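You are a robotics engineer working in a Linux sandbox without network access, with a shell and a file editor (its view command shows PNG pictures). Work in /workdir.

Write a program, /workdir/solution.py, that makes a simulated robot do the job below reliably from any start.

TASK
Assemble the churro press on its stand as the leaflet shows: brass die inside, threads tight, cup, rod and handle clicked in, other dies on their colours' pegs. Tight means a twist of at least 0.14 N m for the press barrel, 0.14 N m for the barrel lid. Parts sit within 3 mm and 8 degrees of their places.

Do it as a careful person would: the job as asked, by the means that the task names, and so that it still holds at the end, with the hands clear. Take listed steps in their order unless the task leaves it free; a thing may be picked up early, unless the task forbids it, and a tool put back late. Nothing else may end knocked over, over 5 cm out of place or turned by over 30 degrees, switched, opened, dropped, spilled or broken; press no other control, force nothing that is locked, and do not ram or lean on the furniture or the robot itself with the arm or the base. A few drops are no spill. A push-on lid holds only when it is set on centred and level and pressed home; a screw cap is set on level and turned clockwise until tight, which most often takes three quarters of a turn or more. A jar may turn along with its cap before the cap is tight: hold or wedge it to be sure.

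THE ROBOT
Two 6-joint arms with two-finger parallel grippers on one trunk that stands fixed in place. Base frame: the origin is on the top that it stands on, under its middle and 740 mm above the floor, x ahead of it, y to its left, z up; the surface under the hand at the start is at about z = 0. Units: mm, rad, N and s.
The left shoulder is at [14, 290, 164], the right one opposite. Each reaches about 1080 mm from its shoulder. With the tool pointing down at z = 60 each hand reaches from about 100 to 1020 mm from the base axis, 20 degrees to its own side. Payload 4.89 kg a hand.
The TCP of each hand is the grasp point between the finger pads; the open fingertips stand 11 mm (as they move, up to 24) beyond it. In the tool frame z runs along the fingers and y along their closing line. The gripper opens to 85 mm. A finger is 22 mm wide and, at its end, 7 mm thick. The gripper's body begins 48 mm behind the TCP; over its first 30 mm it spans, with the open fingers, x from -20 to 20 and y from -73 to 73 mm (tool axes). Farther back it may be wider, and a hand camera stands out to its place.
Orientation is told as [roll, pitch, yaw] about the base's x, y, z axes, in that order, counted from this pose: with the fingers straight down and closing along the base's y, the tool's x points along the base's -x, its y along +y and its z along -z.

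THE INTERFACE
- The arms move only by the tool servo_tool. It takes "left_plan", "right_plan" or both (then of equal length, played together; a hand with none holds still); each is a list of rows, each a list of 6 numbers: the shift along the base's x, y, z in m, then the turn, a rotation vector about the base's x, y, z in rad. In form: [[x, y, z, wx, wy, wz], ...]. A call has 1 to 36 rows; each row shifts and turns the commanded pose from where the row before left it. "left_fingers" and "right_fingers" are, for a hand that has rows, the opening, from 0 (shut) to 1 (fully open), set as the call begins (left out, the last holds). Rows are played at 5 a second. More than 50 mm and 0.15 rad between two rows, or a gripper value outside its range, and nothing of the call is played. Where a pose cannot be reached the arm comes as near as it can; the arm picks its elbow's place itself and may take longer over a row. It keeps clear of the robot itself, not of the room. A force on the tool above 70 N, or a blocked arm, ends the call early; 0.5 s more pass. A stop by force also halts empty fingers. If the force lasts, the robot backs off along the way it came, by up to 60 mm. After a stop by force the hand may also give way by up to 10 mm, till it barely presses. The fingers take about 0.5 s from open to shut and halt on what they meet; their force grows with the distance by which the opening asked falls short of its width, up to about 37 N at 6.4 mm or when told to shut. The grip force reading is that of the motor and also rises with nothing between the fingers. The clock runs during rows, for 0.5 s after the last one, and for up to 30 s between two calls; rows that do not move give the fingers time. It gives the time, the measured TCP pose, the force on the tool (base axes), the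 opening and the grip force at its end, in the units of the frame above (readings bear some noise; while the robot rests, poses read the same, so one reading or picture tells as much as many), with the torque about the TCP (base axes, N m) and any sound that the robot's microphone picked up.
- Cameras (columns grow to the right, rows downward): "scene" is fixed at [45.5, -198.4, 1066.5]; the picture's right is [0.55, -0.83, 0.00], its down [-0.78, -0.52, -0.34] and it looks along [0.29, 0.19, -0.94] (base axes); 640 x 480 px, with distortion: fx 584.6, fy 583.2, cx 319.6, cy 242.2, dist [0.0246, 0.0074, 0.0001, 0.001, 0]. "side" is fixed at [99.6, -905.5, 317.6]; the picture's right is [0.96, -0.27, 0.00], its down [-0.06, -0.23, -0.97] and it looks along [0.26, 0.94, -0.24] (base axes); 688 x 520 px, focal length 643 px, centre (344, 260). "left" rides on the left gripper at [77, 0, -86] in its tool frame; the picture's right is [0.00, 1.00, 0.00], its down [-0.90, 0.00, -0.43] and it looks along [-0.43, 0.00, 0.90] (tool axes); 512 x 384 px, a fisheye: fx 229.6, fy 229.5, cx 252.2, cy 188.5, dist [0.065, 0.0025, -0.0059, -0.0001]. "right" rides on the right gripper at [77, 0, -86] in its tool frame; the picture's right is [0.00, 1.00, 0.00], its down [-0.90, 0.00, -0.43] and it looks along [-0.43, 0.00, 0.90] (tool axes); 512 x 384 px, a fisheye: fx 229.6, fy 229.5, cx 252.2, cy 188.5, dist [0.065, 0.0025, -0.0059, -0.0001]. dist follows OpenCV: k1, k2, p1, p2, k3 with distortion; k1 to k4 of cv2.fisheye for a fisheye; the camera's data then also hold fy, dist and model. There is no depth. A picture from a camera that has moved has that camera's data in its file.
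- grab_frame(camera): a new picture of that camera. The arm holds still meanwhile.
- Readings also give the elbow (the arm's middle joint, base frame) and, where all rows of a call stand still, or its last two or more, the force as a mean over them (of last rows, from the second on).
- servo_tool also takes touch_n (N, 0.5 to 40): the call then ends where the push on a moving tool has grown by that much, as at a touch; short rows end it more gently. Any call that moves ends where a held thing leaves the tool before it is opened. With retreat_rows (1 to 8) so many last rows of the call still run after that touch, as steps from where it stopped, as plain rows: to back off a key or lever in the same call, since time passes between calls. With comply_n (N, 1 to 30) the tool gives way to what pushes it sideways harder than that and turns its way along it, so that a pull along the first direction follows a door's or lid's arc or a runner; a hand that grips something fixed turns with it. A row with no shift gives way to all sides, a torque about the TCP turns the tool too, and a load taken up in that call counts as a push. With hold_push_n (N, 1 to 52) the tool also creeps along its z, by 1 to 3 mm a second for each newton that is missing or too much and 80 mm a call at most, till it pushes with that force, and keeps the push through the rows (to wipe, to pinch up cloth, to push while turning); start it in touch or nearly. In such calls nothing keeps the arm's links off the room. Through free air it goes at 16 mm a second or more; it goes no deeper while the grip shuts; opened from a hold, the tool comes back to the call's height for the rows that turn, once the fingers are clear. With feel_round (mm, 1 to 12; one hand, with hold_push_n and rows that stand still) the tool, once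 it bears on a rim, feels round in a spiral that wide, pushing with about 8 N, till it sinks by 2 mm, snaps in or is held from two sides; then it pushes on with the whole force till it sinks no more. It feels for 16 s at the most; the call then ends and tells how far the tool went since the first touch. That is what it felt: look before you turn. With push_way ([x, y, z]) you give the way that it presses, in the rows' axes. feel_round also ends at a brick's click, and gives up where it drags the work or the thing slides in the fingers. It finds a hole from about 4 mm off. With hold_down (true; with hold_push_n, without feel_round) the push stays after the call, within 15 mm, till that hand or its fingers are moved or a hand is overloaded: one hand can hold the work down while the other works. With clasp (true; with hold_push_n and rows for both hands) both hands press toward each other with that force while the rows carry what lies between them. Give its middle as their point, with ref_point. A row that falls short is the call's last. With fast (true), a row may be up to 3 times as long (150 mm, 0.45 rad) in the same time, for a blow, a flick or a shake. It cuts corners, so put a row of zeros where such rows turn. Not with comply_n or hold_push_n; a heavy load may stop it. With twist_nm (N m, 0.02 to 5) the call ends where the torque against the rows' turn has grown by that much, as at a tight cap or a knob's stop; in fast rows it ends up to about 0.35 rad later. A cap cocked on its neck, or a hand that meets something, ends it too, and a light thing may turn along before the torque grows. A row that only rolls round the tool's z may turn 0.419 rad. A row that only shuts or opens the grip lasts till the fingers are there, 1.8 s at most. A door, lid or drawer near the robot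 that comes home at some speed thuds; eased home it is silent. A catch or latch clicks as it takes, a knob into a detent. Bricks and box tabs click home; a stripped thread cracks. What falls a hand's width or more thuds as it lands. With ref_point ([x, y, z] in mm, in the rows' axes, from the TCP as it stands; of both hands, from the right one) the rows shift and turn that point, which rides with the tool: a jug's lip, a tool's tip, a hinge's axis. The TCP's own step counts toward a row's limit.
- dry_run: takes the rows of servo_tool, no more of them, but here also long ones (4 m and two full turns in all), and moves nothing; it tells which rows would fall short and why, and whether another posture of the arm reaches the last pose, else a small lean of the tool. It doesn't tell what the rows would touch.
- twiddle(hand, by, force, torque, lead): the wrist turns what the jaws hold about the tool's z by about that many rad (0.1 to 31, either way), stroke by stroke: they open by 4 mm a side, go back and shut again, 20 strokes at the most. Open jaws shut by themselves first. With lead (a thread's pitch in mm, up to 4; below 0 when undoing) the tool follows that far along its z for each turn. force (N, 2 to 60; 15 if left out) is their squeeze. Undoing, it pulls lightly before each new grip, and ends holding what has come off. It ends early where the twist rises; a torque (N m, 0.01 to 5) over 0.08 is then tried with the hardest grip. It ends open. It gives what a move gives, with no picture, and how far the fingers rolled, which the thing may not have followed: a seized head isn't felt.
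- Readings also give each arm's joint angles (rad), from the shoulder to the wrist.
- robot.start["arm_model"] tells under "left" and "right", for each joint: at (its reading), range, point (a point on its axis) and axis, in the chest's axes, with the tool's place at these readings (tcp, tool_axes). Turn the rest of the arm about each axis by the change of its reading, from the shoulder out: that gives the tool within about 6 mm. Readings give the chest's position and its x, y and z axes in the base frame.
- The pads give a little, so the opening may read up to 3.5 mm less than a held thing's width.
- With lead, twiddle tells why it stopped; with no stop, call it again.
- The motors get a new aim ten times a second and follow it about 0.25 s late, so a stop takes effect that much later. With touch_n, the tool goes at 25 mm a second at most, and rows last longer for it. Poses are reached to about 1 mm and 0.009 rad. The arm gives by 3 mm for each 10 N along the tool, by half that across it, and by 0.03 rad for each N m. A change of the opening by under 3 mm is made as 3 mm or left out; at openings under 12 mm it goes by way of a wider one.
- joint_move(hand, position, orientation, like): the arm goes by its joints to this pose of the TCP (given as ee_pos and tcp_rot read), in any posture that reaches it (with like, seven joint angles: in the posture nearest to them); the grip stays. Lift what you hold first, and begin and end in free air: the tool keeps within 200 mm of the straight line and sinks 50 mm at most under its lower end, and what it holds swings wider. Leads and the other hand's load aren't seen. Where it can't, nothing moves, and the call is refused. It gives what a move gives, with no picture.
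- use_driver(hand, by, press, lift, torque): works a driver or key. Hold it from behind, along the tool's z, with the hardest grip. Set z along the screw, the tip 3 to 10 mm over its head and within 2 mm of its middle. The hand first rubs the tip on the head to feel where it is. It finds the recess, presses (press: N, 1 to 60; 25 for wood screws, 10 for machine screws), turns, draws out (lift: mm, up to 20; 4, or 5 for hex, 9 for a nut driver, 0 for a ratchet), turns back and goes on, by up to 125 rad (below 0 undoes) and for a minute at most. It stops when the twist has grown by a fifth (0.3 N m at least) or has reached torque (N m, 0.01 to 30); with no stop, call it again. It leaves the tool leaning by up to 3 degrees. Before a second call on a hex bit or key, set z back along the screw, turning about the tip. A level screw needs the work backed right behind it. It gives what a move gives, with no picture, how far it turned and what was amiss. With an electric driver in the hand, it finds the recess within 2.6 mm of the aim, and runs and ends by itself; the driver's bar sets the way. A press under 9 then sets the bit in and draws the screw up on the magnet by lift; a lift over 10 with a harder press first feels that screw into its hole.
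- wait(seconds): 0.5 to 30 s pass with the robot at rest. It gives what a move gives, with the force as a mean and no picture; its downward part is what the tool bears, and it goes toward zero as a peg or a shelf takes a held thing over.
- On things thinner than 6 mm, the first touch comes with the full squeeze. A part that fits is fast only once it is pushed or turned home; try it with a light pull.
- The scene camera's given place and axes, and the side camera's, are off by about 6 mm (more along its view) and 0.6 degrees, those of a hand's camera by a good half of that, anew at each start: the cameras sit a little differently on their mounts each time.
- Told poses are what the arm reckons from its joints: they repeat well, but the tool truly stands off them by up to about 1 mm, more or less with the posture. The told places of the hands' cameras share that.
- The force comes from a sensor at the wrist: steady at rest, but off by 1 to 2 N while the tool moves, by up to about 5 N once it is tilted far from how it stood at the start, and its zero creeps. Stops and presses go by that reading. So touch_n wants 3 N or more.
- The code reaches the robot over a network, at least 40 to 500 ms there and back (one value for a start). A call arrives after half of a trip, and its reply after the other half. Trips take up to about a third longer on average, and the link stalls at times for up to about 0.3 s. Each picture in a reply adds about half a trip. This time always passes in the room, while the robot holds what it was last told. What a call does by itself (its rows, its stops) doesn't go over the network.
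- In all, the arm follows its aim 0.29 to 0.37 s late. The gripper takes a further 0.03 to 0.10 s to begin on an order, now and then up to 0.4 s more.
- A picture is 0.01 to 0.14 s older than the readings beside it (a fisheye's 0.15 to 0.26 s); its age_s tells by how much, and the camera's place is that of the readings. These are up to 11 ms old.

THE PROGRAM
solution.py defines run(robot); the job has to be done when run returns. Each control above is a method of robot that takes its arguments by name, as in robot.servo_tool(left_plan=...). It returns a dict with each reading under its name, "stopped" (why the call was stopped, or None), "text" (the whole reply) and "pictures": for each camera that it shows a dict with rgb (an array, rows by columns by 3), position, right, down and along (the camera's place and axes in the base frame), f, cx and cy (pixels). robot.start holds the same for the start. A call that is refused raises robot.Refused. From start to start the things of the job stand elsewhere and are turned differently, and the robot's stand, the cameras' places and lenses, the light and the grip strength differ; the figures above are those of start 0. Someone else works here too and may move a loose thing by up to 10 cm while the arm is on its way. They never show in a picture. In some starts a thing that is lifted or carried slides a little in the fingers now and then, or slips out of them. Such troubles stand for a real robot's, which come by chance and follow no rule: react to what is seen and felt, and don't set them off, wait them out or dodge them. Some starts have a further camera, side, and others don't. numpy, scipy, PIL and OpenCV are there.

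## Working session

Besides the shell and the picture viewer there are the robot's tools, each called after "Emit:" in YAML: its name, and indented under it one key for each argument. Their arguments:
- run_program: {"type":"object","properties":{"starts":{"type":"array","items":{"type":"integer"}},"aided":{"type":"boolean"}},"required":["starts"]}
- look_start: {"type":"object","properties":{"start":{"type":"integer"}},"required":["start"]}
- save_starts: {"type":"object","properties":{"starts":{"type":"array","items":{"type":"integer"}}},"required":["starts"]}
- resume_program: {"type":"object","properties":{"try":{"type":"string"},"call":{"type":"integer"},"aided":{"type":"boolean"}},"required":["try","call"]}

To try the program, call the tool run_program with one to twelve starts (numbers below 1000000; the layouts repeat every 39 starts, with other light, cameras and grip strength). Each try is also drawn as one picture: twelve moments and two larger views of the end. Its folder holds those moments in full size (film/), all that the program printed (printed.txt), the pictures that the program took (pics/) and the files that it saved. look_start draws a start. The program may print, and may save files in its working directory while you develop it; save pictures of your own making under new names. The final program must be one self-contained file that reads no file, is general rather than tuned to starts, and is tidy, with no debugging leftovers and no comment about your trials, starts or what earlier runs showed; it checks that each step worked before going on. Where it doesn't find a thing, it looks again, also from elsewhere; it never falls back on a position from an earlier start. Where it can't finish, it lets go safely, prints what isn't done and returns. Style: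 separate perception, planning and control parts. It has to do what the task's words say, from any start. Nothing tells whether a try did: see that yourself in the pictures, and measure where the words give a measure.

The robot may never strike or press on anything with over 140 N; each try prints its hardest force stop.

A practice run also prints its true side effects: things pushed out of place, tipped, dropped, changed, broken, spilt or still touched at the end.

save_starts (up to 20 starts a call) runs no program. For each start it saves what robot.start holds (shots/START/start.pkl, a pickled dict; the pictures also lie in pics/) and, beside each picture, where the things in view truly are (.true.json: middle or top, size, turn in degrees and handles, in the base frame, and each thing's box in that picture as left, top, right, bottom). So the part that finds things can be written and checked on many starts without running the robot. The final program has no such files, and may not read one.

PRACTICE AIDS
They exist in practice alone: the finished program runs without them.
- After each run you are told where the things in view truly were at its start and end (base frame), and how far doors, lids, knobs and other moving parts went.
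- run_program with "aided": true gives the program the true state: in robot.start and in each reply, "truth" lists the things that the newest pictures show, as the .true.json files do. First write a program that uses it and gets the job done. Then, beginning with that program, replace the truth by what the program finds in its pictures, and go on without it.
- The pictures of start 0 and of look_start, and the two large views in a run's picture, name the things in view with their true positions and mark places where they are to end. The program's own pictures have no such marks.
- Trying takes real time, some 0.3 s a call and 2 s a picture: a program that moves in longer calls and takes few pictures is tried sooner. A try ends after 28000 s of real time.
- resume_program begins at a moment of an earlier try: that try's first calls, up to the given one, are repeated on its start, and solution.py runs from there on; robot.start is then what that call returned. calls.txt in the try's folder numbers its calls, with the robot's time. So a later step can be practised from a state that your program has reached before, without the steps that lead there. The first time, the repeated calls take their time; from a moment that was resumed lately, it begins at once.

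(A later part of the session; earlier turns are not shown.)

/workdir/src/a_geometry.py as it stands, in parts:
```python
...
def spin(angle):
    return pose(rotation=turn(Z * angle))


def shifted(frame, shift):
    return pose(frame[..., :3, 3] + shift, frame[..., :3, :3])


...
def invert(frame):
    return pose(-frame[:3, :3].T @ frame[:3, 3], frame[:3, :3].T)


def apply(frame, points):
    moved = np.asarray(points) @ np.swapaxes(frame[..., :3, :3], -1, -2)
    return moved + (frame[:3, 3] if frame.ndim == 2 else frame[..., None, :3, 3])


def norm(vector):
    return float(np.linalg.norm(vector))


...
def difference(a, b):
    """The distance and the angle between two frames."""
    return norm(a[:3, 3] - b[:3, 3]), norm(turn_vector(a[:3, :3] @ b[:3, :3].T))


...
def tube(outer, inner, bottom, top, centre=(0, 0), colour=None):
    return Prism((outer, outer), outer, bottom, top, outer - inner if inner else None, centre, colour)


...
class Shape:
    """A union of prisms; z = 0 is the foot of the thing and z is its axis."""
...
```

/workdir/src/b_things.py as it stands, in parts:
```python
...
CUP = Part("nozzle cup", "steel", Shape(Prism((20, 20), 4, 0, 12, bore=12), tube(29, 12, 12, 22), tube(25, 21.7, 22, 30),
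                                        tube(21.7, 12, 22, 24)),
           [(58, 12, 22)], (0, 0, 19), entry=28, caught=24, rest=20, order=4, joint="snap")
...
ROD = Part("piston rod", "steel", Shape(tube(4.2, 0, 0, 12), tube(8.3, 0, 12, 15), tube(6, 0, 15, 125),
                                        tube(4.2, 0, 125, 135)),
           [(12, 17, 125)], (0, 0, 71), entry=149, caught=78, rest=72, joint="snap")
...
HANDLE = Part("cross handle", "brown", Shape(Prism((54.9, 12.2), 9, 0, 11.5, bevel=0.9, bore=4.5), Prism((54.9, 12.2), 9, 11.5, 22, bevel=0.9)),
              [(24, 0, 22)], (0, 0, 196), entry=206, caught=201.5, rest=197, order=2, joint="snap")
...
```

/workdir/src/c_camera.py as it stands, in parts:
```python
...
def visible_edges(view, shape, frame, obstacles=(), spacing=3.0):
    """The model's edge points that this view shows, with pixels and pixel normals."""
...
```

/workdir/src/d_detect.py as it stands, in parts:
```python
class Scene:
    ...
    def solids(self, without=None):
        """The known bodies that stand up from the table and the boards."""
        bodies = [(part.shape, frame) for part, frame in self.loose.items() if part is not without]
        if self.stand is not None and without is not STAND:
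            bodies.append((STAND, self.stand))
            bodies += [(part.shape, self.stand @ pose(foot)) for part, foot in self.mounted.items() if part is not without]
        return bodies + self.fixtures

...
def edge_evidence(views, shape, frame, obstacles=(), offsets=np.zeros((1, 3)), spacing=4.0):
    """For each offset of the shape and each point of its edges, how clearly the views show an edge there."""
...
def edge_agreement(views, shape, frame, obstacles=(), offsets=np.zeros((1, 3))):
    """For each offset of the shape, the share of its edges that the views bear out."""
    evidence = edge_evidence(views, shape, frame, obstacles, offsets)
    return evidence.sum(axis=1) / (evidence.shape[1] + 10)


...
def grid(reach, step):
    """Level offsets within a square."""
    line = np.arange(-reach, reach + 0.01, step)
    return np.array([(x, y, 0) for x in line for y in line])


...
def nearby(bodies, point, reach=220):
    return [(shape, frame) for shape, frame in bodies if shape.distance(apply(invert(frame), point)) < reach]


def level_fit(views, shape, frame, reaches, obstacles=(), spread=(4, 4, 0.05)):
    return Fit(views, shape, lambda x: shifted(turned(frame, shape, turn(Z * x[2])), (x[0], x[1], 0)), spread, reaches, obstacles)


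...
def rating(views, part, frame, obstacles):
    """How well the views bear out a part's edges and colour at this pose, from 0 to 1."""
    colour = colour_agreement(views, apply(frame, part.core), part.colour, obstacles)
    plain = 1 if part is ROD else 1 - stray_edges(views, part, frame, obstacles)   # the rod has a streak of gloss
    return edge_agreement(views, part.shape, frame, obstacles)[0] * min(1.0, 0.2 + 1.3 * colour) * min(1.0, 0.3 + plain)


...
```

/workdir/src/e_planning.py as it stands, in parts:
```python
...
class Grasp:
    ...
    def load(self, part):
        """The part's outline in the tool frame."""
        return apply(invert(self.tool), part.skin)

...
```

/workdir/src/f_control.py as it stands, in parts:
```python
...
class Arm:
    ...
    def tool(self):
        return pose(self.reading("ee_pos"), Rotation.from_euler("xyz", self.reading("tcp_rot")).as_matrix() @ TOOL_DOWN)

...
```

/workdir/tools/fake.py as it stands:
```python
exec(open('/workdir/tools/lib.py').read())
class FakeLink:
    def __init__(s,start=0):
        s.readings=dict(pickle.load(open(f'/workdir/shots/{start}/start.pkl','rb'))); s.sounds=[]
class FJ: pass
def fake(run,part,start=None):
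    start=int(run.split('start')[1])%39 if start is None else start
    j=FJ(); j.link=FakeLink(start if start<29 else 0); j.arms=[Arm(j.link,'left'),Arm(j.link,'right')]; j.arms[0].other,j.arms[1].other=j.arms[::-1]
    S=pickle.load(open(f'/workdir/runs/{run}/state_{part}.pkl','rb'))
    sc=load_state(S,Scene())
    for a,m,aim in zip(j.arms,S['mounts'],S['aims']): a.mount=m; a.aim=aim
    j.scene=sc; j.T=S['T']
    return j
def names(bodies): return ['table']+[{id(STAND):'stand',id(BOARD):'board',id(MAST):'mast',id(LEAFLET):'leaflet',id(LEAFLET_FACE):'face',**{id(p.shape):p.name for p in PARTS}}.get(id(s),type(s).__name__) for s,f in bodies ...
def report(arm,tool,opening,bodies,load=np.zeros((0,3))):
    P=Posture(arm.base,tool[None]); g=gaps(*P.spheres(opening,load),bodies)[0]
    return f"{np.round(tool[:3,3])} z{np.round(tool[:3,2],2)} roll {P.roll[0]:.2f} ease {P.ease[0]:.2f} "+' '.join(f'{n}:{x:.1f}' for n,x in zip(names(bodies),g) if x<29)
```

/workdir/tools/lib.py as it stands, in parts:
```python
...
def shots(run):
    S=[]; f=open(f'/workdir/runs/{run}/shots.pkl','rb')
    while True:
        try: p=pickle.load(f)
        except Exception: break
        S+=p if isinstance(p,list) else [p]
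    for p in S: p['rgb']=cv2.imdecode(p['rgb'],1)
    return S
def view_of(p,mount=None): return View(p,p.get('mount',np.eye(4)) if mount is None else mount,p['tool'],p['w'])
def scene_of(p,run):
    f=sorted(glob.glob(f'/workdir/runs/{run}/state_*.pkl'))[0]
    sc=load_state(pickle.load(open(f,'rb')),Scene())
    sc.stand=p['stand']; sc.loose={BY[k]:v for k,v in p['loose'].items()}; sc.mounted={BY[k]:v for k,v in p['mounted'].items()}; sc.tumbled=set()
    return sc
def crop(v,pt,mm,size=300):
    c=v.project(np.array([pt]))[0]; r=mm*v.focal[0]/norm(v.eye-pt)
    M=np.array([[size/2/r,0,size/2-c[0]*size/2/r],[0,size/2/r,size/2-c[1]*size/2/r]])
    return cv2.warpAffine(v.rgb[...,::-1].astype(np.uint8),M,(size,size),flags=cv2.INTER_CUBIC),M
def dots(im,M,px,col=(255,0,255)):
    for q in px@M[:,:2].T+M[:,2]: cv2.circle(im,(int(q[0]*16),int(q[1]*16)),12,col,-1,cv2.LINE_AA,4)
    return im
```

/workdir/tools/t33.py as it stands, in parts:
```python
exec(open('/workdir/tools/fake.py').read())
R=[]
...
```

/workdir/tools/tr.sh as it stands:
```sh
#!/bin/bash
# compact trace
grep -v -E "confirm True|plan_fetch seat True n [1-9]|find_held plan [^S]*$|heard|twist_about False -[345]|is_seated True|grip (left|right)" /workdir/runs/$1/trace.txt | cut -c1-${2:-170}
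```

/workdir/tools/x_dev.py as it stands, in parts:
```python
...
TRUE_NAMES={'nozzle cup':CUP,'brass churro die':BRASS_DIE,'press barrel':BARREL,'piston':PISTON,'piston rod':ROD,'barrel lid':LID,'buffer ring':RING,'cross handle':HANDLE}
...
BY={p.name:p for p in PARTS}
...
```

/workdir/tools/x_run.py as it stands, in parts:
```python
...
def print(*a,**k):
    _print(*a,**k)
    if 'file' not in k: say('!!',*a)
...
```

```bash
cd /workdir; for s in 22 26; do echo "#### $s"; tools/tr.sh 026_start$s 175 | grep -v -E "search |check_press|   route|hop \[|twist_about|tighten" ; done
```

```text
#### 22
  58    116 survey d[ 0.1 -0.4] yaw -0.1 boards 2 fix 3 | cup 0.47 0.5/0.0/t0 | brass 0.46 0.4/-0.4/t-1 | barrel 0.54 0.9/-0.6/t1 | piston 0.43 0.3/-0.2/t-1 | rod 0.39 0.4/-0.
  58    116 ===== nozzle cup cpu 47
  64    148 locate nozzle cup 0.53 at [471. 372.   8.] d[ 0.8 -0.2  0. ] tilt 0.0/0 yaw -0.1 
  75    169 check_foot d[0.5 0.5 0. ] tilt 0.3/0 yaw -0.2 
  78    174 DROP nozzle cup [461. 354.  83.]
  80    177 !! nozzle cup: let fall
 121    273 locate nozzle cup 0.54 at [461. 354.   8.] d[ 0.2 -0.7  0. ] tilt 0.0/0 yaw 2.1 [46s]
 121    273    truly [461.0, 355.0, 23.0] yaw -88.0 tilt 0
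 132    308 check_foot d[ 1.  -0.8  0. ] tilt 0.1/0 yaw 0.4 
 137    318 check_foot d[ 0.4 -0.2 -0.7] tilt 0.3/0 yaw 0.7 
 139    323 hover True lean 0 true off [ 0.  0. 17.] tilt 0 
 141    327 touch True left F[-1.1  0.1  1.3] tw 0.00 w 57.3 foot 20.4 
 153    346 touch True left F[-0.2 -0.6  0.9] tw 0.00 w 16.0 
 163    363 push_home 1 left F[-4.7  3.6 29.1] tw 0.01 w 13.4 
 164    365 !! nozzle cup: the left arm was stopped: stopped in row 4 (left hand): the held thing left the tool; the commanded pose is now the measured one
 172    376 touch True left F[ 0.3 -0.3  1.1] tw 0.01 w 16.0 
 172    376 push_home 1 left F[ 0.3 -0.3  1.1] tw 0.01 w 16.0 
 173    379 press True nozzle cup true off [0. 0. 0.] tilt 0 
 173    379 ===== brass die cpu 101
 181    394 locate brass die 0.46 at [315. 223.   5.] d[ 0.9 -0.6 -0.1] tilt 12.8/16 
 199    426 hover True lean 0 true off [ 1.  1. 14.] tilt 3 
 201    430 touch True left F[-0.4  0.2  0.4] tw 0.02 w 40.6 foot 43.8 
 206    437 ===== press barrel cpu 105
 215    456 locate press barrel 0.66 at [ 474. -235.   38.] d[ 0.3  0.9 -0.3] tilt 93.2/92 
 233    495 hover True lean 60 true off [ 0.  0. 26.] tilt 1 
 235    500 touch True right F[ 0.5 -0.1  2.5] tw -0.06 w 49.3 foot 44.6 
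 287    626 screw true off [0. 0. 0.] tilt 0 
 287    626 ===== piston cpu 115
 297    643 locate piston 0.61 at [ 531. -412.    5.] d[ 0.4  0.3 -0.8] tilt 14.8/15 
 312    673 DROP piston [ 345. -115.  156.]
 314    677 !! piston: let fall
 356    766 locate piston 0.64 at [ 328. -122.    0.] d[-0.1  0.6  0. ] tilt 0.0/0 [26s]
 356    766    truly [328.0, -123.0, 13.0] yaw -49.0 tilt 0
 373    803 hover True lean 0 true off [ 0.  0. 99.] tilt 0 
 375    807 touch False right F[0.4 0.1 0.3] tw 0.02 w 17.9 foot 136.3 
 379    814 ===== piston rod cpu 147
 386    828 locate piston rod 0.46 at [ 470. -390.    8.] d[-0.1  0.3 -0.5] tilt 0.0/0 
 400    856 DROP piston rod [ 357. -170.  153.]
 402    860 !! piston rod: let fall
 445    958 locate piston rod 0.42 at [280. -74.   8.] d[-0.2 -0.4  0.1] tilt 91.1/91 [56s]
 445    958    truly [231.0, -120.0, 7.0] yaw -47.0 tilt 91
 445    958 plan_fetch seat False n 41 right w 12 lean 5/15 tcp [-22.2  -6.   67.4] [21s]
 463   1024 hover True lean 0 true off [ 191.   102.  -112.5] tilt 90 
 465   1029 touch True right F[ 0.1 -0.5  1. ] tw -0.01 w 11.5 foot 7.5 
 469   1036 put_down done 
 482   1067 locate piston rod 0.45 at [393.  94.   9.] d[ 0.9 -0.2  0.1] tilt 91.3/91 [22s]
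 482   1067    truly [460.0, 96.0, 7.0] yaw 89.0 tilt 91
 500   1134 hover True lean 59 true off [-1.  -2.  85.5] tilt 0 
 502   1143 touch True left F[-0.2  0.5  1.4] tw 0.09 w 12.2 foot 71.2 
 509   1155 push_home 2 left F[-1.7  1.5 23.7] tw 0.05 w 12.2 foot 69.7 
 516   1168 ===== barrel lid cpu 261
 526   1187 locate barrel lid 0.73 at [ 376. -287.    8.] d[ 0.4  0.1 -0.5] tilt 0.0/0 
 540   1214 DROP barrel lid [ 314. -121.  190.]
 542   1218 !! barrel lid: let fall
 583   1303 locate barrel lid 0.74 at [ 314. -123.    0.] d[ 0.3  0.4 -0.5] tilt 0.0/0 [32s]
 583   1303    truly [314.0, -123.0, 9.0] yaw 121.0 tilt 0
 601   1347 hover True lean 1 true off [ 0.   0.  74.5] tilt 0 
 603   1355 touch True right F[-1.   0.1  0.5] tw 0.00 w 58.2 foot 145.1 
 653   1475 screw true off [0.  0.  0.5] tilt 0 
 653   1475 ===== buffer ring cpu 300
 661   1491 locate buffer ring 0.59 at [ 399. -406.    8.] d[0.3 0.3 0. ] tilt 0.0/0 
 675   1517 DROP buffer ring [ 343. -232.  168.]
 677   1521 !! buffer ring: let fall
 716   1596 locate buffer ring 0.65 at [ 346. -235.    8.] d[-0.1  0.2  0. ] tilt 0.0/0 [15s]
 716   1596    truly [346.0, -235.0, 16.0] yaw 90.0 tilt 0
 733   1630 hover True lean 0 true off [ 0.  0. 57.] tilt 0 
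 735   1637 touch True right F[-0.4  0.2  0.3] tw 0.00 w 25.3 foot 156.2 
 740   1644 ===== cross handle cpu 320
 749   1662 locate cross handle 0.61 at [ 158. -217.    0.] d[-0.4 -0.1  0. ] tilt 0.0/0 yaw 0.3 
 764   1693 DROP cross handle [ 197. -118.  194.]
 766   1697 !! cross handle: let fall
 807   1791 locate cross handle 0.55 at [ 196. -118.    0.] d[ 0.2 -0.4  0. ] tilt 0.0/0 yaw -0.5 [46s]
 807   1791    truly [196.0, -118.0, 11.0] yaw -25.0 tilt 0
 825   1841 hover True lean 0 true off [ 1.  0. 17.] tilt 0 
 827   1845 touch True right F[ 0.4 -0.2  1. ] tw 0.00 w 24.0 foot 206.2 
 828   1848 nestle [270.7  -2. ] right F[ 0.  -0.7  7.3] tw -0.01 w 24.0 foot 206.2 
 830   1853 nestle [270.9  -3.2] right F[-0.1 -0.7  7.1] tw -0.01 w 24.0 foot 205.9 
 832   1857 touch True right F[0.1 0.5 0.3] tw 0.00 w 24.0 foot 197.4 
 840   1870 push_home 3 right F[-0.4 -1.3 19.8] tw 0.01 w 24.0 foot 196.1 
 847   1882 ===== black die cpu 375
 856   1898 locate black die 0.57 at [330. 352.   8.] d[ 0.2 -0.   0. ] tilt 0.0/0 
 876   1936 hover True lean 20 true off [-0.4 -0.7 27. ] tilt 0 
 878   1942 touch True left F[0.6 0.2 0.9] tw 0.03 w 40.3 foot 19.3 
 883   1949 ===== blue die cpu 379
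 892   1968 locate blue die 0.70 at [302. 421.   8.] d[-0.  -0.1  0. ] tilt 0.0/0 
 910   2009 hover True lean 20 true off [ 0.2  0.2 28. ] tilt 0 
 912   2013 touch True left F[-0.3 -0.1 -0.3] tw 0.01 w 40.3 foot 34.9 
 914   2019 nestle [334.8  47.8] left F[1.  1.5 5.3] tw -0.01 w 40.3 foot 18.8 
 920   2028 ===== green die cpu 383
 929   2044 locate green die 0.55 at [468. 234.   8.] d[0.8 0.1 0.6] tilt 22.5/23 
 951   2096 hover True lean 20 true off [ 0.8 -0.2 27. ] tilt 1 
 953   2101 touch True left F[0.  0.2 1.2] tw -0.03 w 40.0 foot 19.3 
 958   2108 ===== red die cpu 390
 970   2134 locate red die 0.72 at [ 84. 233.   0.] d[ 0.4 -0.4  0. ] tilt 0.0/0 
 989   2171 hover True lean 20 true off [ 0.4 -0.3 27. ] tilt 0 
 991   2176 touch True left F[-0.2  0.2 -0.3] tw 0.00 w 40.6 foot 19.1 
 999   2190 !! The churro press is assembled.
#### 26
  58     96 survey d[0.1 0.1] yaw -0.2 boards 2 fix 3 | cup 0.50 0.6/0.0/t0 | brass 0.58 0.5/0.0/t0 | barrel 0.48 0.3/-1.4/t-0 | piston 0.43 6.5/-5.0/t-18 | rod 0.27 1.1/-0.5/
  58     96 ===== nozzle cup cpu 53
  64    126 locate nozzle cup 0.57 at [479. 256.   8.] d[ 0.  -0.5  0. ] tilt 0.0/0 yaw 0.3 
  75    143 check_foot d[-0.5 -0.3 -0.3] tilt 0.0/0 yaw 0.4 
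  78    146 DROP nozzle cup [452. 193.  83.]
  80    150 !! nozzle cup: let fall
 123    229 locate nozzle cup 0.43 at [456. 189.  15.] d[-0.1  0.5 -0.9] tilt 22.0/23 yaw -1.4 [74s]
 123    229    truly [455.0, 194.0, 30.0] yaw -84.0 tilt 23
 134    273 check_foot d[-0.5 -1.4  0. ] tilt 22.0/23 yaw -0.7 
 139    280 check_foot d[-0.8 -0.9 -1.1] tilt 0.3/1 yaw -0.2 
 141    284 hover True lean 10 true off [ 0.  0. 17.] tilt 1 
 143    287 touch True left F[-0.4 -0.9  2.1] tw -0.02 w 58.1 foot 19.6 
 155    302 touch True left F[-0.2 -0.1  0.7] tw 0.01 w 15.6 
 162    311 push_home 1 left F[-1.9  4.4 17.9] tw -0.05 w 15.6 
 163    313 press True nozzle cup true off [0. 0. 0.] tilt 0 
 163    313 ===== brass die cpu 139
 171    325 locate brass die 0.62 at [466. 155.   8.] d[-0.   0.2  0. ] tilt 0.0/0 
 189    348 hover True lean 0 true off [ 1. -1. 13.] tilt 0 
 191    351 touch True left F[ 0.5 -0.2 -0.4] tw -0.01 w 40.3 foot 46.6 
 193    356 nestle [342.9 -71.3] left F[-0.6  1.2  6.8] tw 0.01 w 40.3 foot 44.6 
 199    364 ===== press barrel cpu 141
 209    378 locate press barrel 0.63 at [ 467. -555.   29.] d[ 0.2  0.7 -0.2] tilt 92.7/93 
 226    412 hover True lean 50 true off [-1.  0. 25.] tilt 0 
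 228    416 touch True right F[-1.1 -0.9  3.4] tw 0.03 w 50.4 foot 45.0 
 280    520 screw true off [0. 0. 0.] tilt 0 
 280    520 ===== piston cpu 150
 290    536 locate piston 0.62 at [ 372. -534.    6.] d[-0.3  0.6  0. ] tilt 16.2/18 
 304    558 DROP piston [ 355. -275.  151.]
 306    561 !! piston: let fall
 346    630 locate piston 0.69 at [ 358. -235.    0.] d[-0.2 -0.5  0. ] tilt 0.0/0 [26s]
 346    630    truly [358.0, -235.0, 13.0] yaw -93.0 tilt 0
 363    658 hover True lean 0 true off [  0.  -1. 100.] tilt 0 
 365    662 touch False right F[0.  0.7 0.8] tw -0.01 w 18.7 foot 135.1 
 369    668 ===== piston rod cpu 182
 376    680 locate piston rod 0.45 at [ 448. -481.    8.] d[ 0.5  0.3 -0.5] tilt 0.0/0 
 390    700 DROP piston rod [ 424. -388.  111.]
 392    703 !! piston rod: let fall
 431    769 locate piston rod 0.44 at [ 424. -388.    8.] d[ 0.5  0.7 -0.5] tilt 0.0/0 [31s]
 431    769    truly [423.0, -389.0, 76.0] yaw -64.0 tilt 0
 449    804 hover True lean 0 true off [-1.  -1.  86.5] tilt 0 
 451    813 touch True right F[-0.5  0.1  0.7] tw 0.02 w 12.0 foot 72.1 
 458    822 push_home 2 right F[-0.1 -0.5 16.9] tw -0.01 w 12.0 foot 70.8 
 465    832 ===== barrel lid cpu 222
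 473    846 locate barrel lid 0.70 at [ 349. -397.    8.] d[-0.5  0.2 -0.5] tilt 0.0/0 
 487    865 DROP barrel lid [ 347. -371.   97.]
 489    868 !! barrel lid: let fall
 528    934 locate barrel lid 0.65 at [ 347. -371.    8.] d[-0.5  0.  -0.5] tilt 0.0/0 [28s]
 528    934    truly [348.0, -371.0, 17.0] yaw 30.0 tilt 0
 546    968 hover True lean 0 true off [ 0.  -1.  74.5] tilt 0 
 548    975 touch True right F[0.1 0.7 1.3] tw -0.01 w 58.8 foot 145.2 
 595   1069 screw true off [0.  0.  0.5] tilt 0 
 595   1069 ===== buffer ring cpu 257
 603   1081 locate buffer ring 0.60 at [ 492. -435.    8.] d[-0.6  0.3  0. ] tilt 0.0/0 
 617   1102 DROP buffer ring [ 410. -237.  182.]
 619   1105 !! buffer ring: let fall
 659   1168 locate buffer ring 0.65 at [ 409. -237.    0.] d[-0.1  0.1  0. ] tilt 0.0/0 [20s]
 659   1168    truly [409.0, -237.0, 8.0] yaw 81.0 tilt 0
 677   1197 hover True lean 0 true off [ 0.  1. 58.] tilt 0 
 679   1204 touch True right F[0.3 0.  0.6] tw 0.00 w 25.7 foot 156.3 
 684   1210 ===== cross handle cpu 283
 693   1225 locate cross handle 0.53 at [ 222. -299.    8.] d[-0.5 -0.4  0. ] tilt 0.0/0 yaw -0.5 
 698   1240    dry: left hand would fall short: row 14 (row 14: the arm would meet the other arm; short by 28.0 mm and 0.0 rad; no clear posture reaches the last pose from her
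 699   1240    dry: left hand would fall short: row 14 (row 14: the arm would meet the other arm; short by 43.0 mm and 0.0 rad; no clear posture reaches the last pose from her
 700   1240    dry: left hand would fall short: row 14 (row 14: the arm would meet the other arm; short by 30.0 mm and 0.0 rad; no clear posture reaches the last pose from her
 701   1240    dry: left hand would fall short: row 14 (row 14: the arm would meet the other arm; short by 43.0 mm and 0.0 rad; no clear posture reaches the last pose from her
 701   1240 travel no route left [450. 450. 320.] -> [ 236. -302.   95.] 
 716   1261 DROP cross handle [ 276. -197.  162.]
 718   1264 !! cross handle: let fall
 757   1339 locate cross handle 0.57 at [ 282. -201.   11.] d[ 0.1 -0.9 -0.7] tilt 89.3/90 yaw 0.4 [53s]
 757   1339    truly [286.0, -210.0, 12.0] yaw 20.0 tilt 90
 757   1339 plan_fetch seat False n 11 left w 22.0 lean 20/110 tcp [ 4.1 19.4 11. ] [218s]
 766   1384 confirm False left d[ 0.1 -0.9 -0.7] tilt 89.3/90 yaw 0.4 
 766   1384 !! cross handle: it has moved
 780   1409 locate cross handle 0.56 at [ 282. -200.   11.] d[-0.3 -0.8 -0.7] tilt 89.0/90 yaw 0.4 [14s]
 780   1409    truly [286.0, -210.0, 12.0] yaw 20.0 tilt 90
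 780   1409 plan_fetch seat False n 9 left w 22.0 lean 20/110 tcp [ 4.1 19.4 11. ] [224s]
 789   1455 confirm False left d[-0.3 -0.8 -0.7] tilt 89.0/90 yaw 0.4 
 789   1455 !! cross handle: it has moved
 803   1480 locate cross handle 0.57 at [ 282. -201.   11.] d[ 0.1 -0.9 -0.7] tilt 89.2/90 yaw 0.3 [14s]
 803   1480    truly [286.0, -210.0, 12.0] yaw 20.0 tilt 90
 803   1480 plan_fetch seat False n 9 left w 22.0 lean 20/110 tcp [ 4.1 19.4 11. ] [220s]
 812   1527 confirm False left d[ 0.1 -0.9 -0.7] tilt 89.2/90 yaw 0.3 
 812   1527 !! cross handle: it has moved
 826   1551 locate cross handle 0.57 at [ 282. -201.   11.] d[-0.  -0.9 -0.7] tilt 89.1/90 yaw 0.4 [18s]
 826   1551    truly [286.0, -210.0, 12.0] yaw 20.0 tilt 90
 826   1551 plan_fetch seat False n 9 left w 22.0 lean 20/110 tcp [ 4.1 19.4 11. ] [200s]
 850   1620 hover True lean 70 true off [-144. -167. -132.] tilt 90 
 852   1624 touch True left F[0.5 0.1 1.5] tw 0.05 w 22.1 foot 53.8 
 856   1630 put_down done 
 869   1656 locate cross handle 0.50 at [ 200. -251.   55.] d[ 0.  -0.5 -0.4] tilt 90.3/90 yaw -31.6 [19s]
 869   1656    truly [200.0, -240.0, 55.0] yaw -90.0 tilt 90
 889   1708 hover True lean 40 true off [ 0.  1. 18.] tilt 1 
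 891   1712 touch True right F[0.2 0.6 1.5] tw 0.05 w 24.0 foot 197.8 
 897   1720 push_home 3 right F[-1.5 -0.2 14. ] tw 0.07 w 24.0 foot 195.5 
 904   1729 ===== black die cpu 1284
 914   1744 locate black die 0.47 at [297. 255.   8.] d[-0.1 -0.5  0. ] tilt 0.0/0 
 924   1759 !! black die: the left arm was stopped: stopped in row 7 (left hand): the held thing left the tool; the commanded pose is now the measured one
 966   1822 doubt black die 
 966   1822 inspect False  [5s]
1009   1891 locate black die 0.35 at [297. 253.   8.] d[-0.7 -0.   0. ] tilt 0.0/0 [36s]
1009   1891    truly [298.0, 253.0, 15.0] yaw -161.0 tilt 0
1027   1921 hover True lean 20 true off [-0.5  0.3 27. ] tilt 0 
1029   1926 touch True left F[-0.2 -0.7  0.7] tw 0.04 w 40.8 foot 18.9 
1034   1932 ===== blue die cpu 1326
1043   1945 locate blue die 0.68 at [330. 319.   8.] d[-0.3 -0.4  0. ] tilt 0.0/0 
1062   1976 hover True lean 20 true off [ 0.  -0.4 27. ] tilt 1 
1064   1980 touch True left F[0.  0.1 0.4] tw 0.03 w 40.8 foot 19.0 
1069   1986 ===== green die cpu 1330
1079   2002 locate green die 0.63 at [359. 153.   8.] d[-0.1  0.2  0. ] tilt 0.0/0 
1097   2025 hover True lean 20 true off [-2.   0.4 27. ] tilt 1 
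1099   2028 touch True left F[ 1.7  0.6 -1.2] tw -0.03 w 40.3 foot 34.8 
1101   2034 nestle [311.    3.7] left F[ 1.5 -1.7  6.7] tw 0.02 w 40.3 foot 18.8 
1109   2043 ===== red die cpu 1333
1118   2056 locate red die 0.77 at [292. 190.   8.] d[-0.6 -0.2  0. ] tilt 0.0/0 
1136   2080 hover True lean 20 true off [ 0.5 -1.3 27. ] tilt 0 
1138   2083 touch True left F[-0.3  0.2 -1.3] tw 0.00 w 40.8 foot 35.0 
1140   2089 nestle [392.8  -3.2] left F[0.  0.1 5.1] tw 0.01 w 40.8 foot 19.3 
1151   2106 !! The churro press is assembled.
```

```bash
cd /workdir; cat > /tmp/r1.py <<'E'
exec(open('/workdir/tools/fake.py').read())
ims=[]
for run,calls in (('026_start23',[(429,444),(548,572)]),('026_start24',[(577,592),(627,641),(670,681)])):
    S=shots(run)
    for a,b in calls:
        for p in [p for p in S if a<p['call']<=b][:4]:
            v=view_of(p); t=p['truth']['piston rod']; im,M=crop(v,np.array(t['centre'],float),90,260)
            cv2.putText(im,f"{run[-2:]} {p['call']} {p['tag']}",(3,14),0,0.45,(255,255,255),1); ims.append(im)
print(len(ims)); ims+=[ims[0]*0]*(-len(ims)%5)
cv2.imwrite('/workdir/view/r1.png',np.vstack([np.hstack(ims[i:i+5]) for i in range(0,len(ims),5)]))
E
python3 /tmp/r1.py
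```

```text
18
```

View /workdir/view/r1.png

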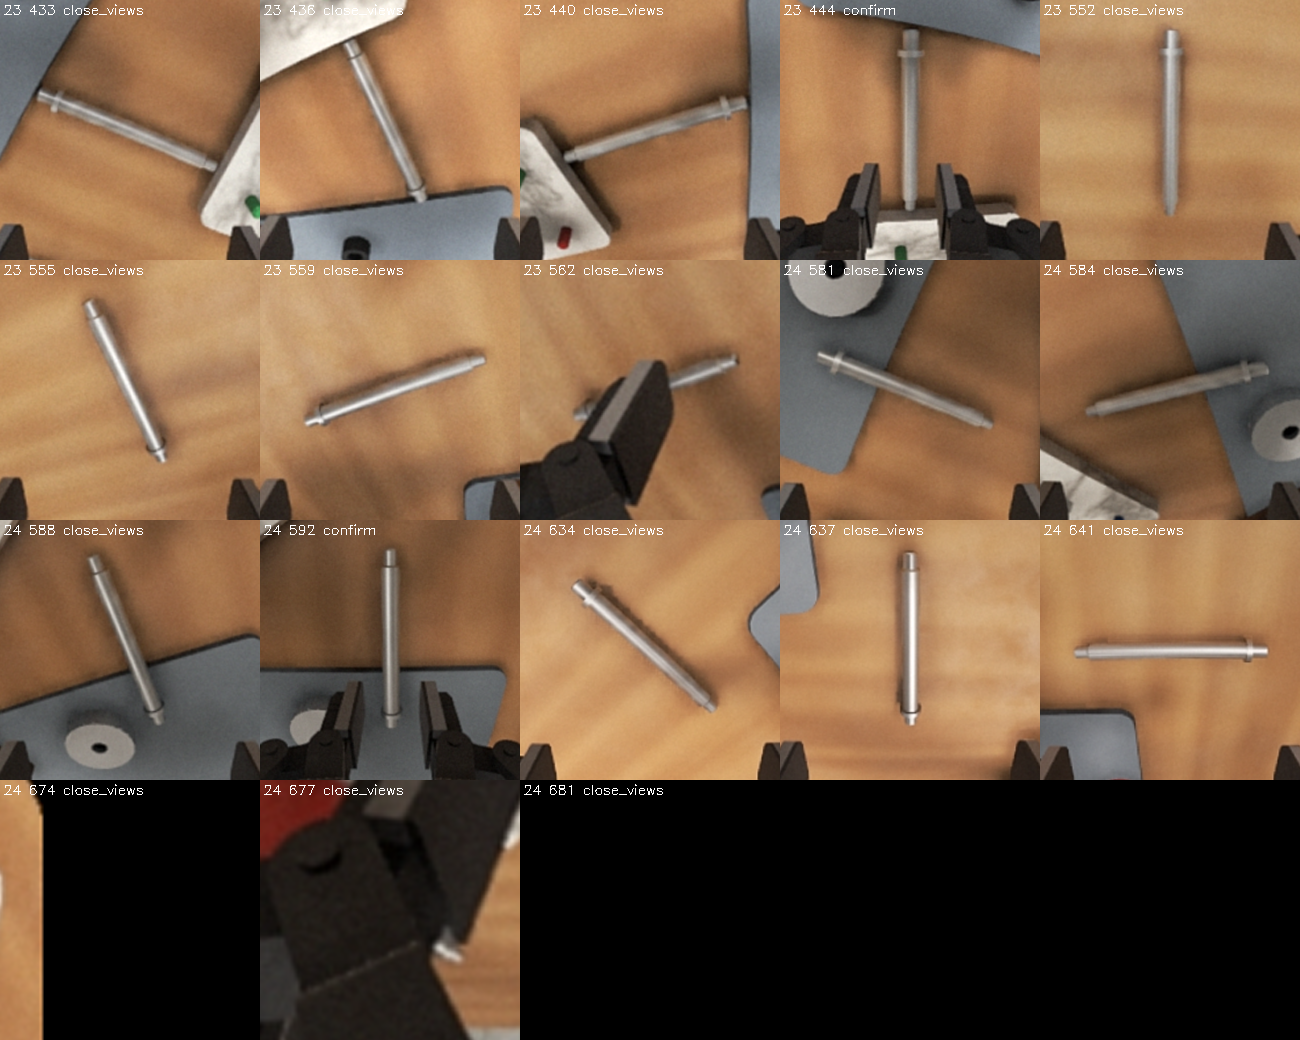

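```bash
cd /workdir; cat > /tmp/r2.py <<'E'
exec(open('/workdir/tools/fake.py').read())
ims=[]
for run,part,calls in (('026_start23',ROD,[444,458]),('026_start24',ROD,[592]),('026_start26',HANDLE,[766,789,812])):
    S=shots(run)
    for p in [p for p in S if p['call'] in calls]:
        v=view_of(p); sc=scene_of(p,run); F=sc.loose[part]; ob=nearby(sc.solids(without=part),F[:3,3])
        fit=level_fit([v],part.shape,F,(5,3,2,1.5),ob,spread=(2,2,1e-4))
        f2=level_fit([v],part.shape,F,(5,3,2,1.5),ob,spread=(2,2,0.02))
        print(run,p['call'],round(fit.support,2),difference(fit.pose,F),round(f2.support,2),difference(f2.pose,F),edge_agreement([v],part.shape,fit.pose,ob),rating([v],part,fit.pose,ob))
        im,M=crop(v,apply(F,part.shape.middle),80,500); dots(im,M,visible_edges(v,part.shape,fit.pose,ob)[1]); ims.append(im)
cv2.imwrite('/workdir/view/r1.png',np.vstack([np.hstack(ims[i:i+3]) for i in range(0,len(ims),3)]))
E
python3 /tmp/r2.py
```

```text
026_start23 444 0.43 (0.750207767159476, 9.21591694279274e-07) 0.42 (0.7186989040834021, 0.0019653189809061013) [0.52] 0.5167850149036709
026_start23 458 0.41 (0.7816143808731983, 2.585674598865273e-07) 0.39 (0.9804088218325941, 0.00690708554920385) [0.46] 0.4579053143087297
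026_start24 592 0.45 (1.5425922541867585, 4.976961844902139e-07) 0.45 (1.4152993974330854, 5.786778600238193e-05) [0.36] 0.3550979469841114
026_start26 766 0.39 (0.8114788487166047, 9.342704755957944e-07) 0.34 (0.7597836945757714, 0.0026439074507074002) [0.2] 0.20141814348615272
026_start26 789 0.39 (0.7767054365110057, 9.167694780519675e-07) 0.39 (0.77962749236978, 0.003408775143262318) [0.2] 0.19733446537075794
026_start26 812 0.34 (1.1795565731995246, 8.061616975526534e-07) 0.35 (1.1583289978129632, 0.0021993756628254334) [0.19] 0.1926402948963423
```

View /workdir/view/r1.png

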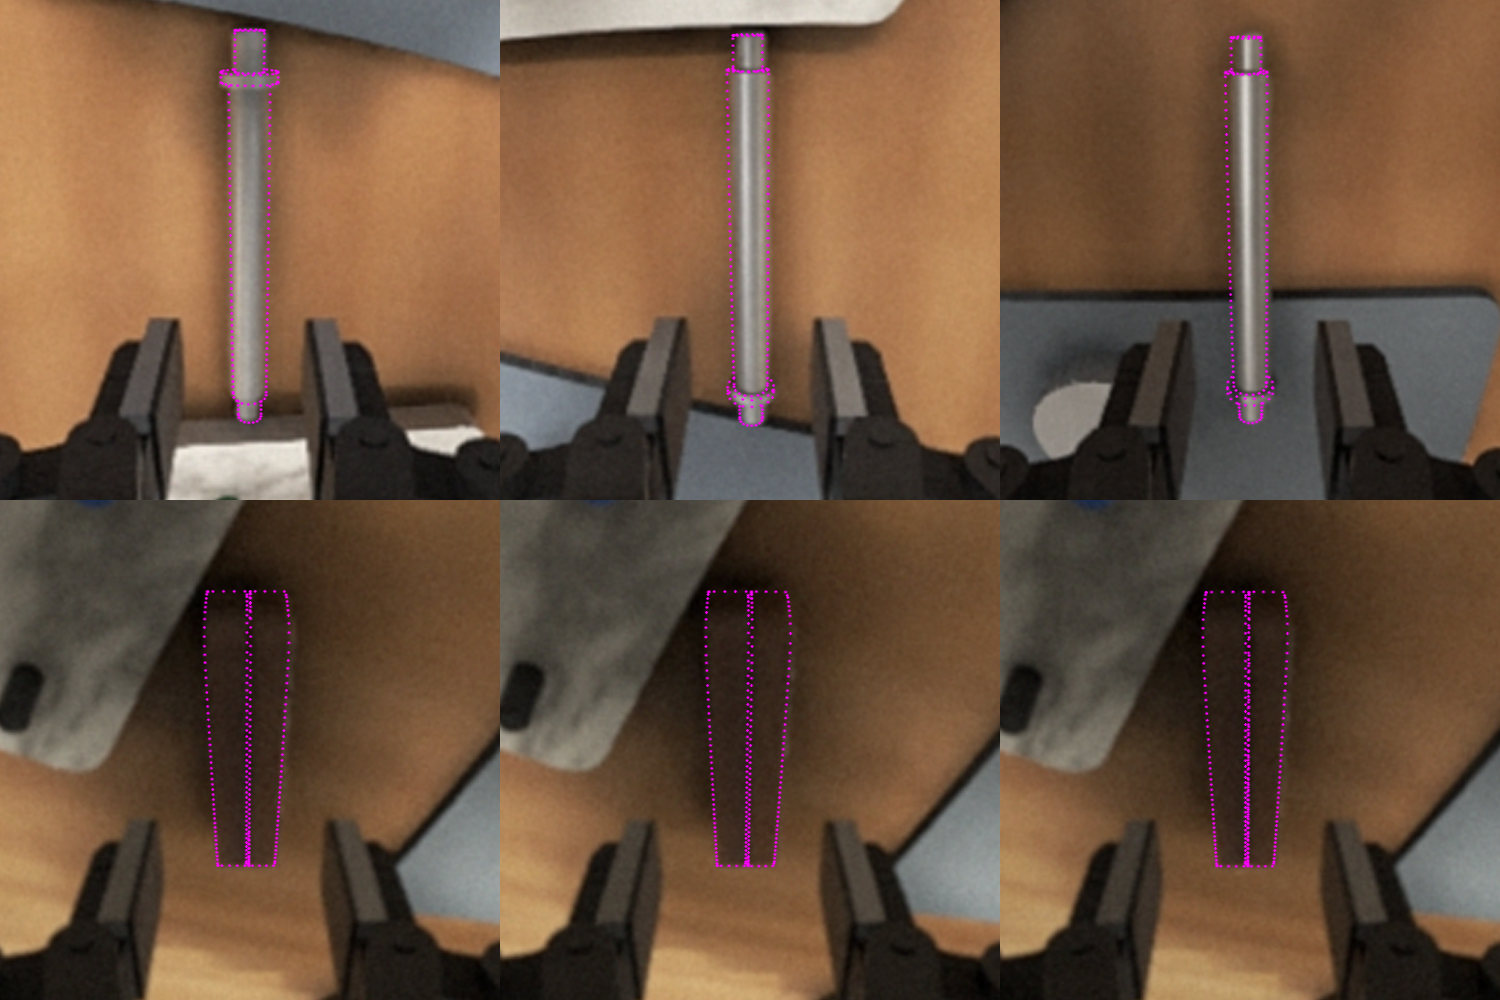

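```bash
cd /workdir; cat > /tmp/r3.py <<'E'
exec(open('/workdir/tools/fake.py').read())
NAME={p:k for k,p in TRUE_NAMES.items()}
rows=[]
for d in sorted(glob.glob('/workdir/runs/02[256]_*')):
    run=os.path.basename(d)
    for p in shots(run):
        if p['tag']!='confirm' or p['part'] not in p['loose']: continue
        part=BY[p['part']]; v=view_of(p); sc=scene_of(p,run); F=sc.loose[part]; ob=nearby(sc.solids(without=part),F[:3,3])
        t=p['truth'].get(NAME[part]); e=norm(apply(F,part.shape.middle)-t['centre'])
        out=[]
        for off in ([0,0,0],[9,0,0],[0,-9,0],[-14,14,0],[60,40,0]):
            G=shifted(F,off); fit=level_fit([v],part.shape,G,(5,3,2,1.5),ob,spread=(2,2,1e-4))
            ag=edge_agreement([v],part.shape,fit.pose,ob,grid(24,1.5)); far=np.linalg.norm(grid(24,1.5),axis=1)>3.1
            out.append((fit.support,difference(fit.pose,G)[0],ag[~far].max(),ag[far].max(),norm((apply(fit.pose,part.shape.middle)-t['centre'])[:2])))
        rows.append((run,p['call'],part.name,e,out))
pickle.dump(rows,open('/tmp/conf.pkl','wb'))
E
timeout 570 python3 /tmp/r3.py; cat > /tmp/r4.py <<'E'
import pickle,numpy as np
rows=pickle.load(open('/tmp/conf.pkl','rb'))
A=np.array([o for r in rows for o in r[4]]); N=np.array([r[2] for r in rows for o in r[4]])
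good=(A[:,4]<2.5)&(A[:,1]<4); bad=(A[:,4]>4)&(A[:,1]<4)
print(len(A),good.sum(),bad.sum())
for n in sorted(set(N)):
    g,b=A[good&(N==n)],A[bad&(N==n)]
    print(f"{n:14s} good sup {np.round(np.sort(g[:,0])[:4],2)} ratio {np.round(np.sort(g[:,2]/g[:,3])[:3],2)} ag {np.round(np.sort(g[:,2])[:2],2)}| bad sup {np.round(np.sort(b[:,0])[-4:],2)} ratio {np.round(np.sort(b[:,2]/b[:,3])[-3:],2)}")
for th in (0.25,0.3,0.35,0.45):
  for ra in (0,0.9,1.0):
    ok=(A[:,0]>th)&(A[:,2]>ra*A[:,3]); print(th,ra,'good rejected',(good&~ok).sum(),'bad accepted',(bad&ok).sum())
E
python3 /tmp/r4.py
```

```text
1535 297 1170
barrel lid     good sup [0.7  0.74 0.75 0.76] ratio [1.36 1.58 1.59] ag [0.58 0.62]| bad sup [0.23 0.23 0.24 0.24] ratio [0.73 0.73 0.79]
black die      good sup [0.52 0.59 0.69 0.7 ] ratio [1.17 1.32 1.5 ] ag [0.49 0.5 ]| bad sup [0.28 0.28 0.29 0.29] ratio [0.68 0.92 1.  ]
blue die       good sup [0.79 0.81 0.81 0.84] ratio [1.61 1.68 1.71] ag [0.58 0.6 ]| bad sup [0.26 0.26 0.27 0.27] ratio [0.84 0.85 0.95]
brass die      good sup [0.63 0.68 0.68 0.69] ratio [1.35 1.39 1.43] ag [0.42 0.46]| bad sup [0.29 0.3  0.31 0.43] ratio [0.76 0.77 0.88]
buffer ring    good sup [0.69 0.7  0.73 0.74] ratio [1.64 1.65 1.66] ag [0.5  0.51]| bad sup [0.31 0.33 0.33 0.35] ratio [0.64 0.65 0.79]
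cross handle   good sup [0.34 0.39 0.39 0.46] ratio [0.9  1.   1.03] ag [0.19 0.2 ]| bad sup [0.53 0.6  0.62 0.63] ratio [0.84 0.89 0.93]
green die      good sup [0.74 0.76 0.78 0.79] ratio [1.6  1.62 1.64] ag [0.57 0.58]| bad sup [0.29 0.29 0.31 0.32] ratio [0.56 0.57 0.99]
nozzle cup     good sup [0.54 0.58 0.59 0.6 ] ratio [1.27 1.28 1.3 ] ag [0.48 0.51]| bad sup [0.37 0.38 0.38 0.39] ratio [0.88 0.89 1.08]
piston         good sup [0.74 0.75 0.78 0.78] ratio [1.38 1.42 1.43] ag [0.59 0.62]| bad sup [0.33 0.36 0.36 0.36] ratio [0.63 0.78 0.95]
piston rod     good sup [0.35 0.37 0.41 0.41] ratio [1.04 1.05 1.12] ag [0.31 0.32]| bad sup [0.52 0.58 0.59 0.6 ] ratio [0.91 0.93 1.03]
press barrel   good sup [0.66 0.7  0.73 0.74] ratio [1.18 1.36 1.36] ag [0.56 0.63]| bad sup [0.33 0.41 0.42 0.48] ratio [0.91 0.96 0.99]
red die        good sup [0.76 0.8  0.81 0.9 ] ratio [1.61 1.66 1.7 ] ag [0.64 0.65]| bad sup [0.26 0.26 0.27 0.27] ratio [0.78 0.85 0.98]
0.25 0 good rejected 0 bad accepted 193
0.25 0.9 good rejected 0 bad accepted 4
0.25 1.0 good rejected 2 bad accepted 0
0.3 0 good rejected 0 bad accepted 97
0.3 0.9 good rejected 0 bad accepted 4
0.3 1.0 good rejected 2 bad accepted 0
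0.35 0 good rejected 1 bad accepted 47
0.35 0.9 good rejected 1 bad accepted 2
0.35 1.0 good rejected 2 bad accepted 0
0.45 0 good rejected 10 bad accepted 18
0.45 0.9 good rejected 10 bad accepted 0
0.45 1.0 good rejected 10 bad accepted 0
```

```bash
cd /workdir; cat > /tmp/r5.py <<'E'
exec(open('/workdir/tools/fake.py').read())
ims=[]
for run,calls in (('026_start24',[133,138,285,288]),('026_start26',[134,139])):
    for p in [p for p in shots(run) if p['call'] in calls]:
        v=view_of(p); held=invert(p['grasp']); F=v.tool@held
        foot, flange = Shape(CUP.shape.prisms[0]), Shape(tube(28, 0, 12.5, 22))
        angles = np.radians(np.arange(-45, 45, 1.5))
        ev=[(edge_evidence([v], foot, F @ spin(a), [(flange, F)], spacing=1.0) - 0.15).sum() for a in angles]
        print(run,p['call'],np.round(ev[::3]).astype(int))
        im,M=crop(v,apply(F,CUP.shape.middle),55,450); dots(im,M,visible_edges(v,CUP.shape,F,spacing=6)[1]); ims.append(im)
cv2.imwrite('/workdir/view/r1.png',np.vstack([np.hstack(ims[i:i+3]) for i in range(0,len(ims),3)]))
E
python3 /tmp/r5.py
```

```text
026_start24 133 [0 0 0 0 0 0 0 0 0 0 0 0 0 0 0 0 0 0 0 0]
026_start24 138 [0 0 0 0 0 0 0 0 0 2 2 0 0 0 0 0 0 0 0 0]
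026_start24 285 [ -6  -1   0   0   0  -2  -4  -4   1  -8 -10 -11   1  12  32  18  -5  -7  -7  -6]
026_start24 288 [-4 -3 -2  1 -2 -5 -4 -5 -4 16 23  5 -3 -5 -5 -4 -4 -6 -5 -4]
026_start26 134 [-3 -6 -8 -7 -6 -3  0  1 -4  3 15 14  1 -7 -8 -6 -2  4  5  2]
026_start26 139 [ -4  -4  -5  -6  -8  -9 -11 -10  -4   8  16   6  -4  -8  -9  -7  -6  -5  -4  -4]
```

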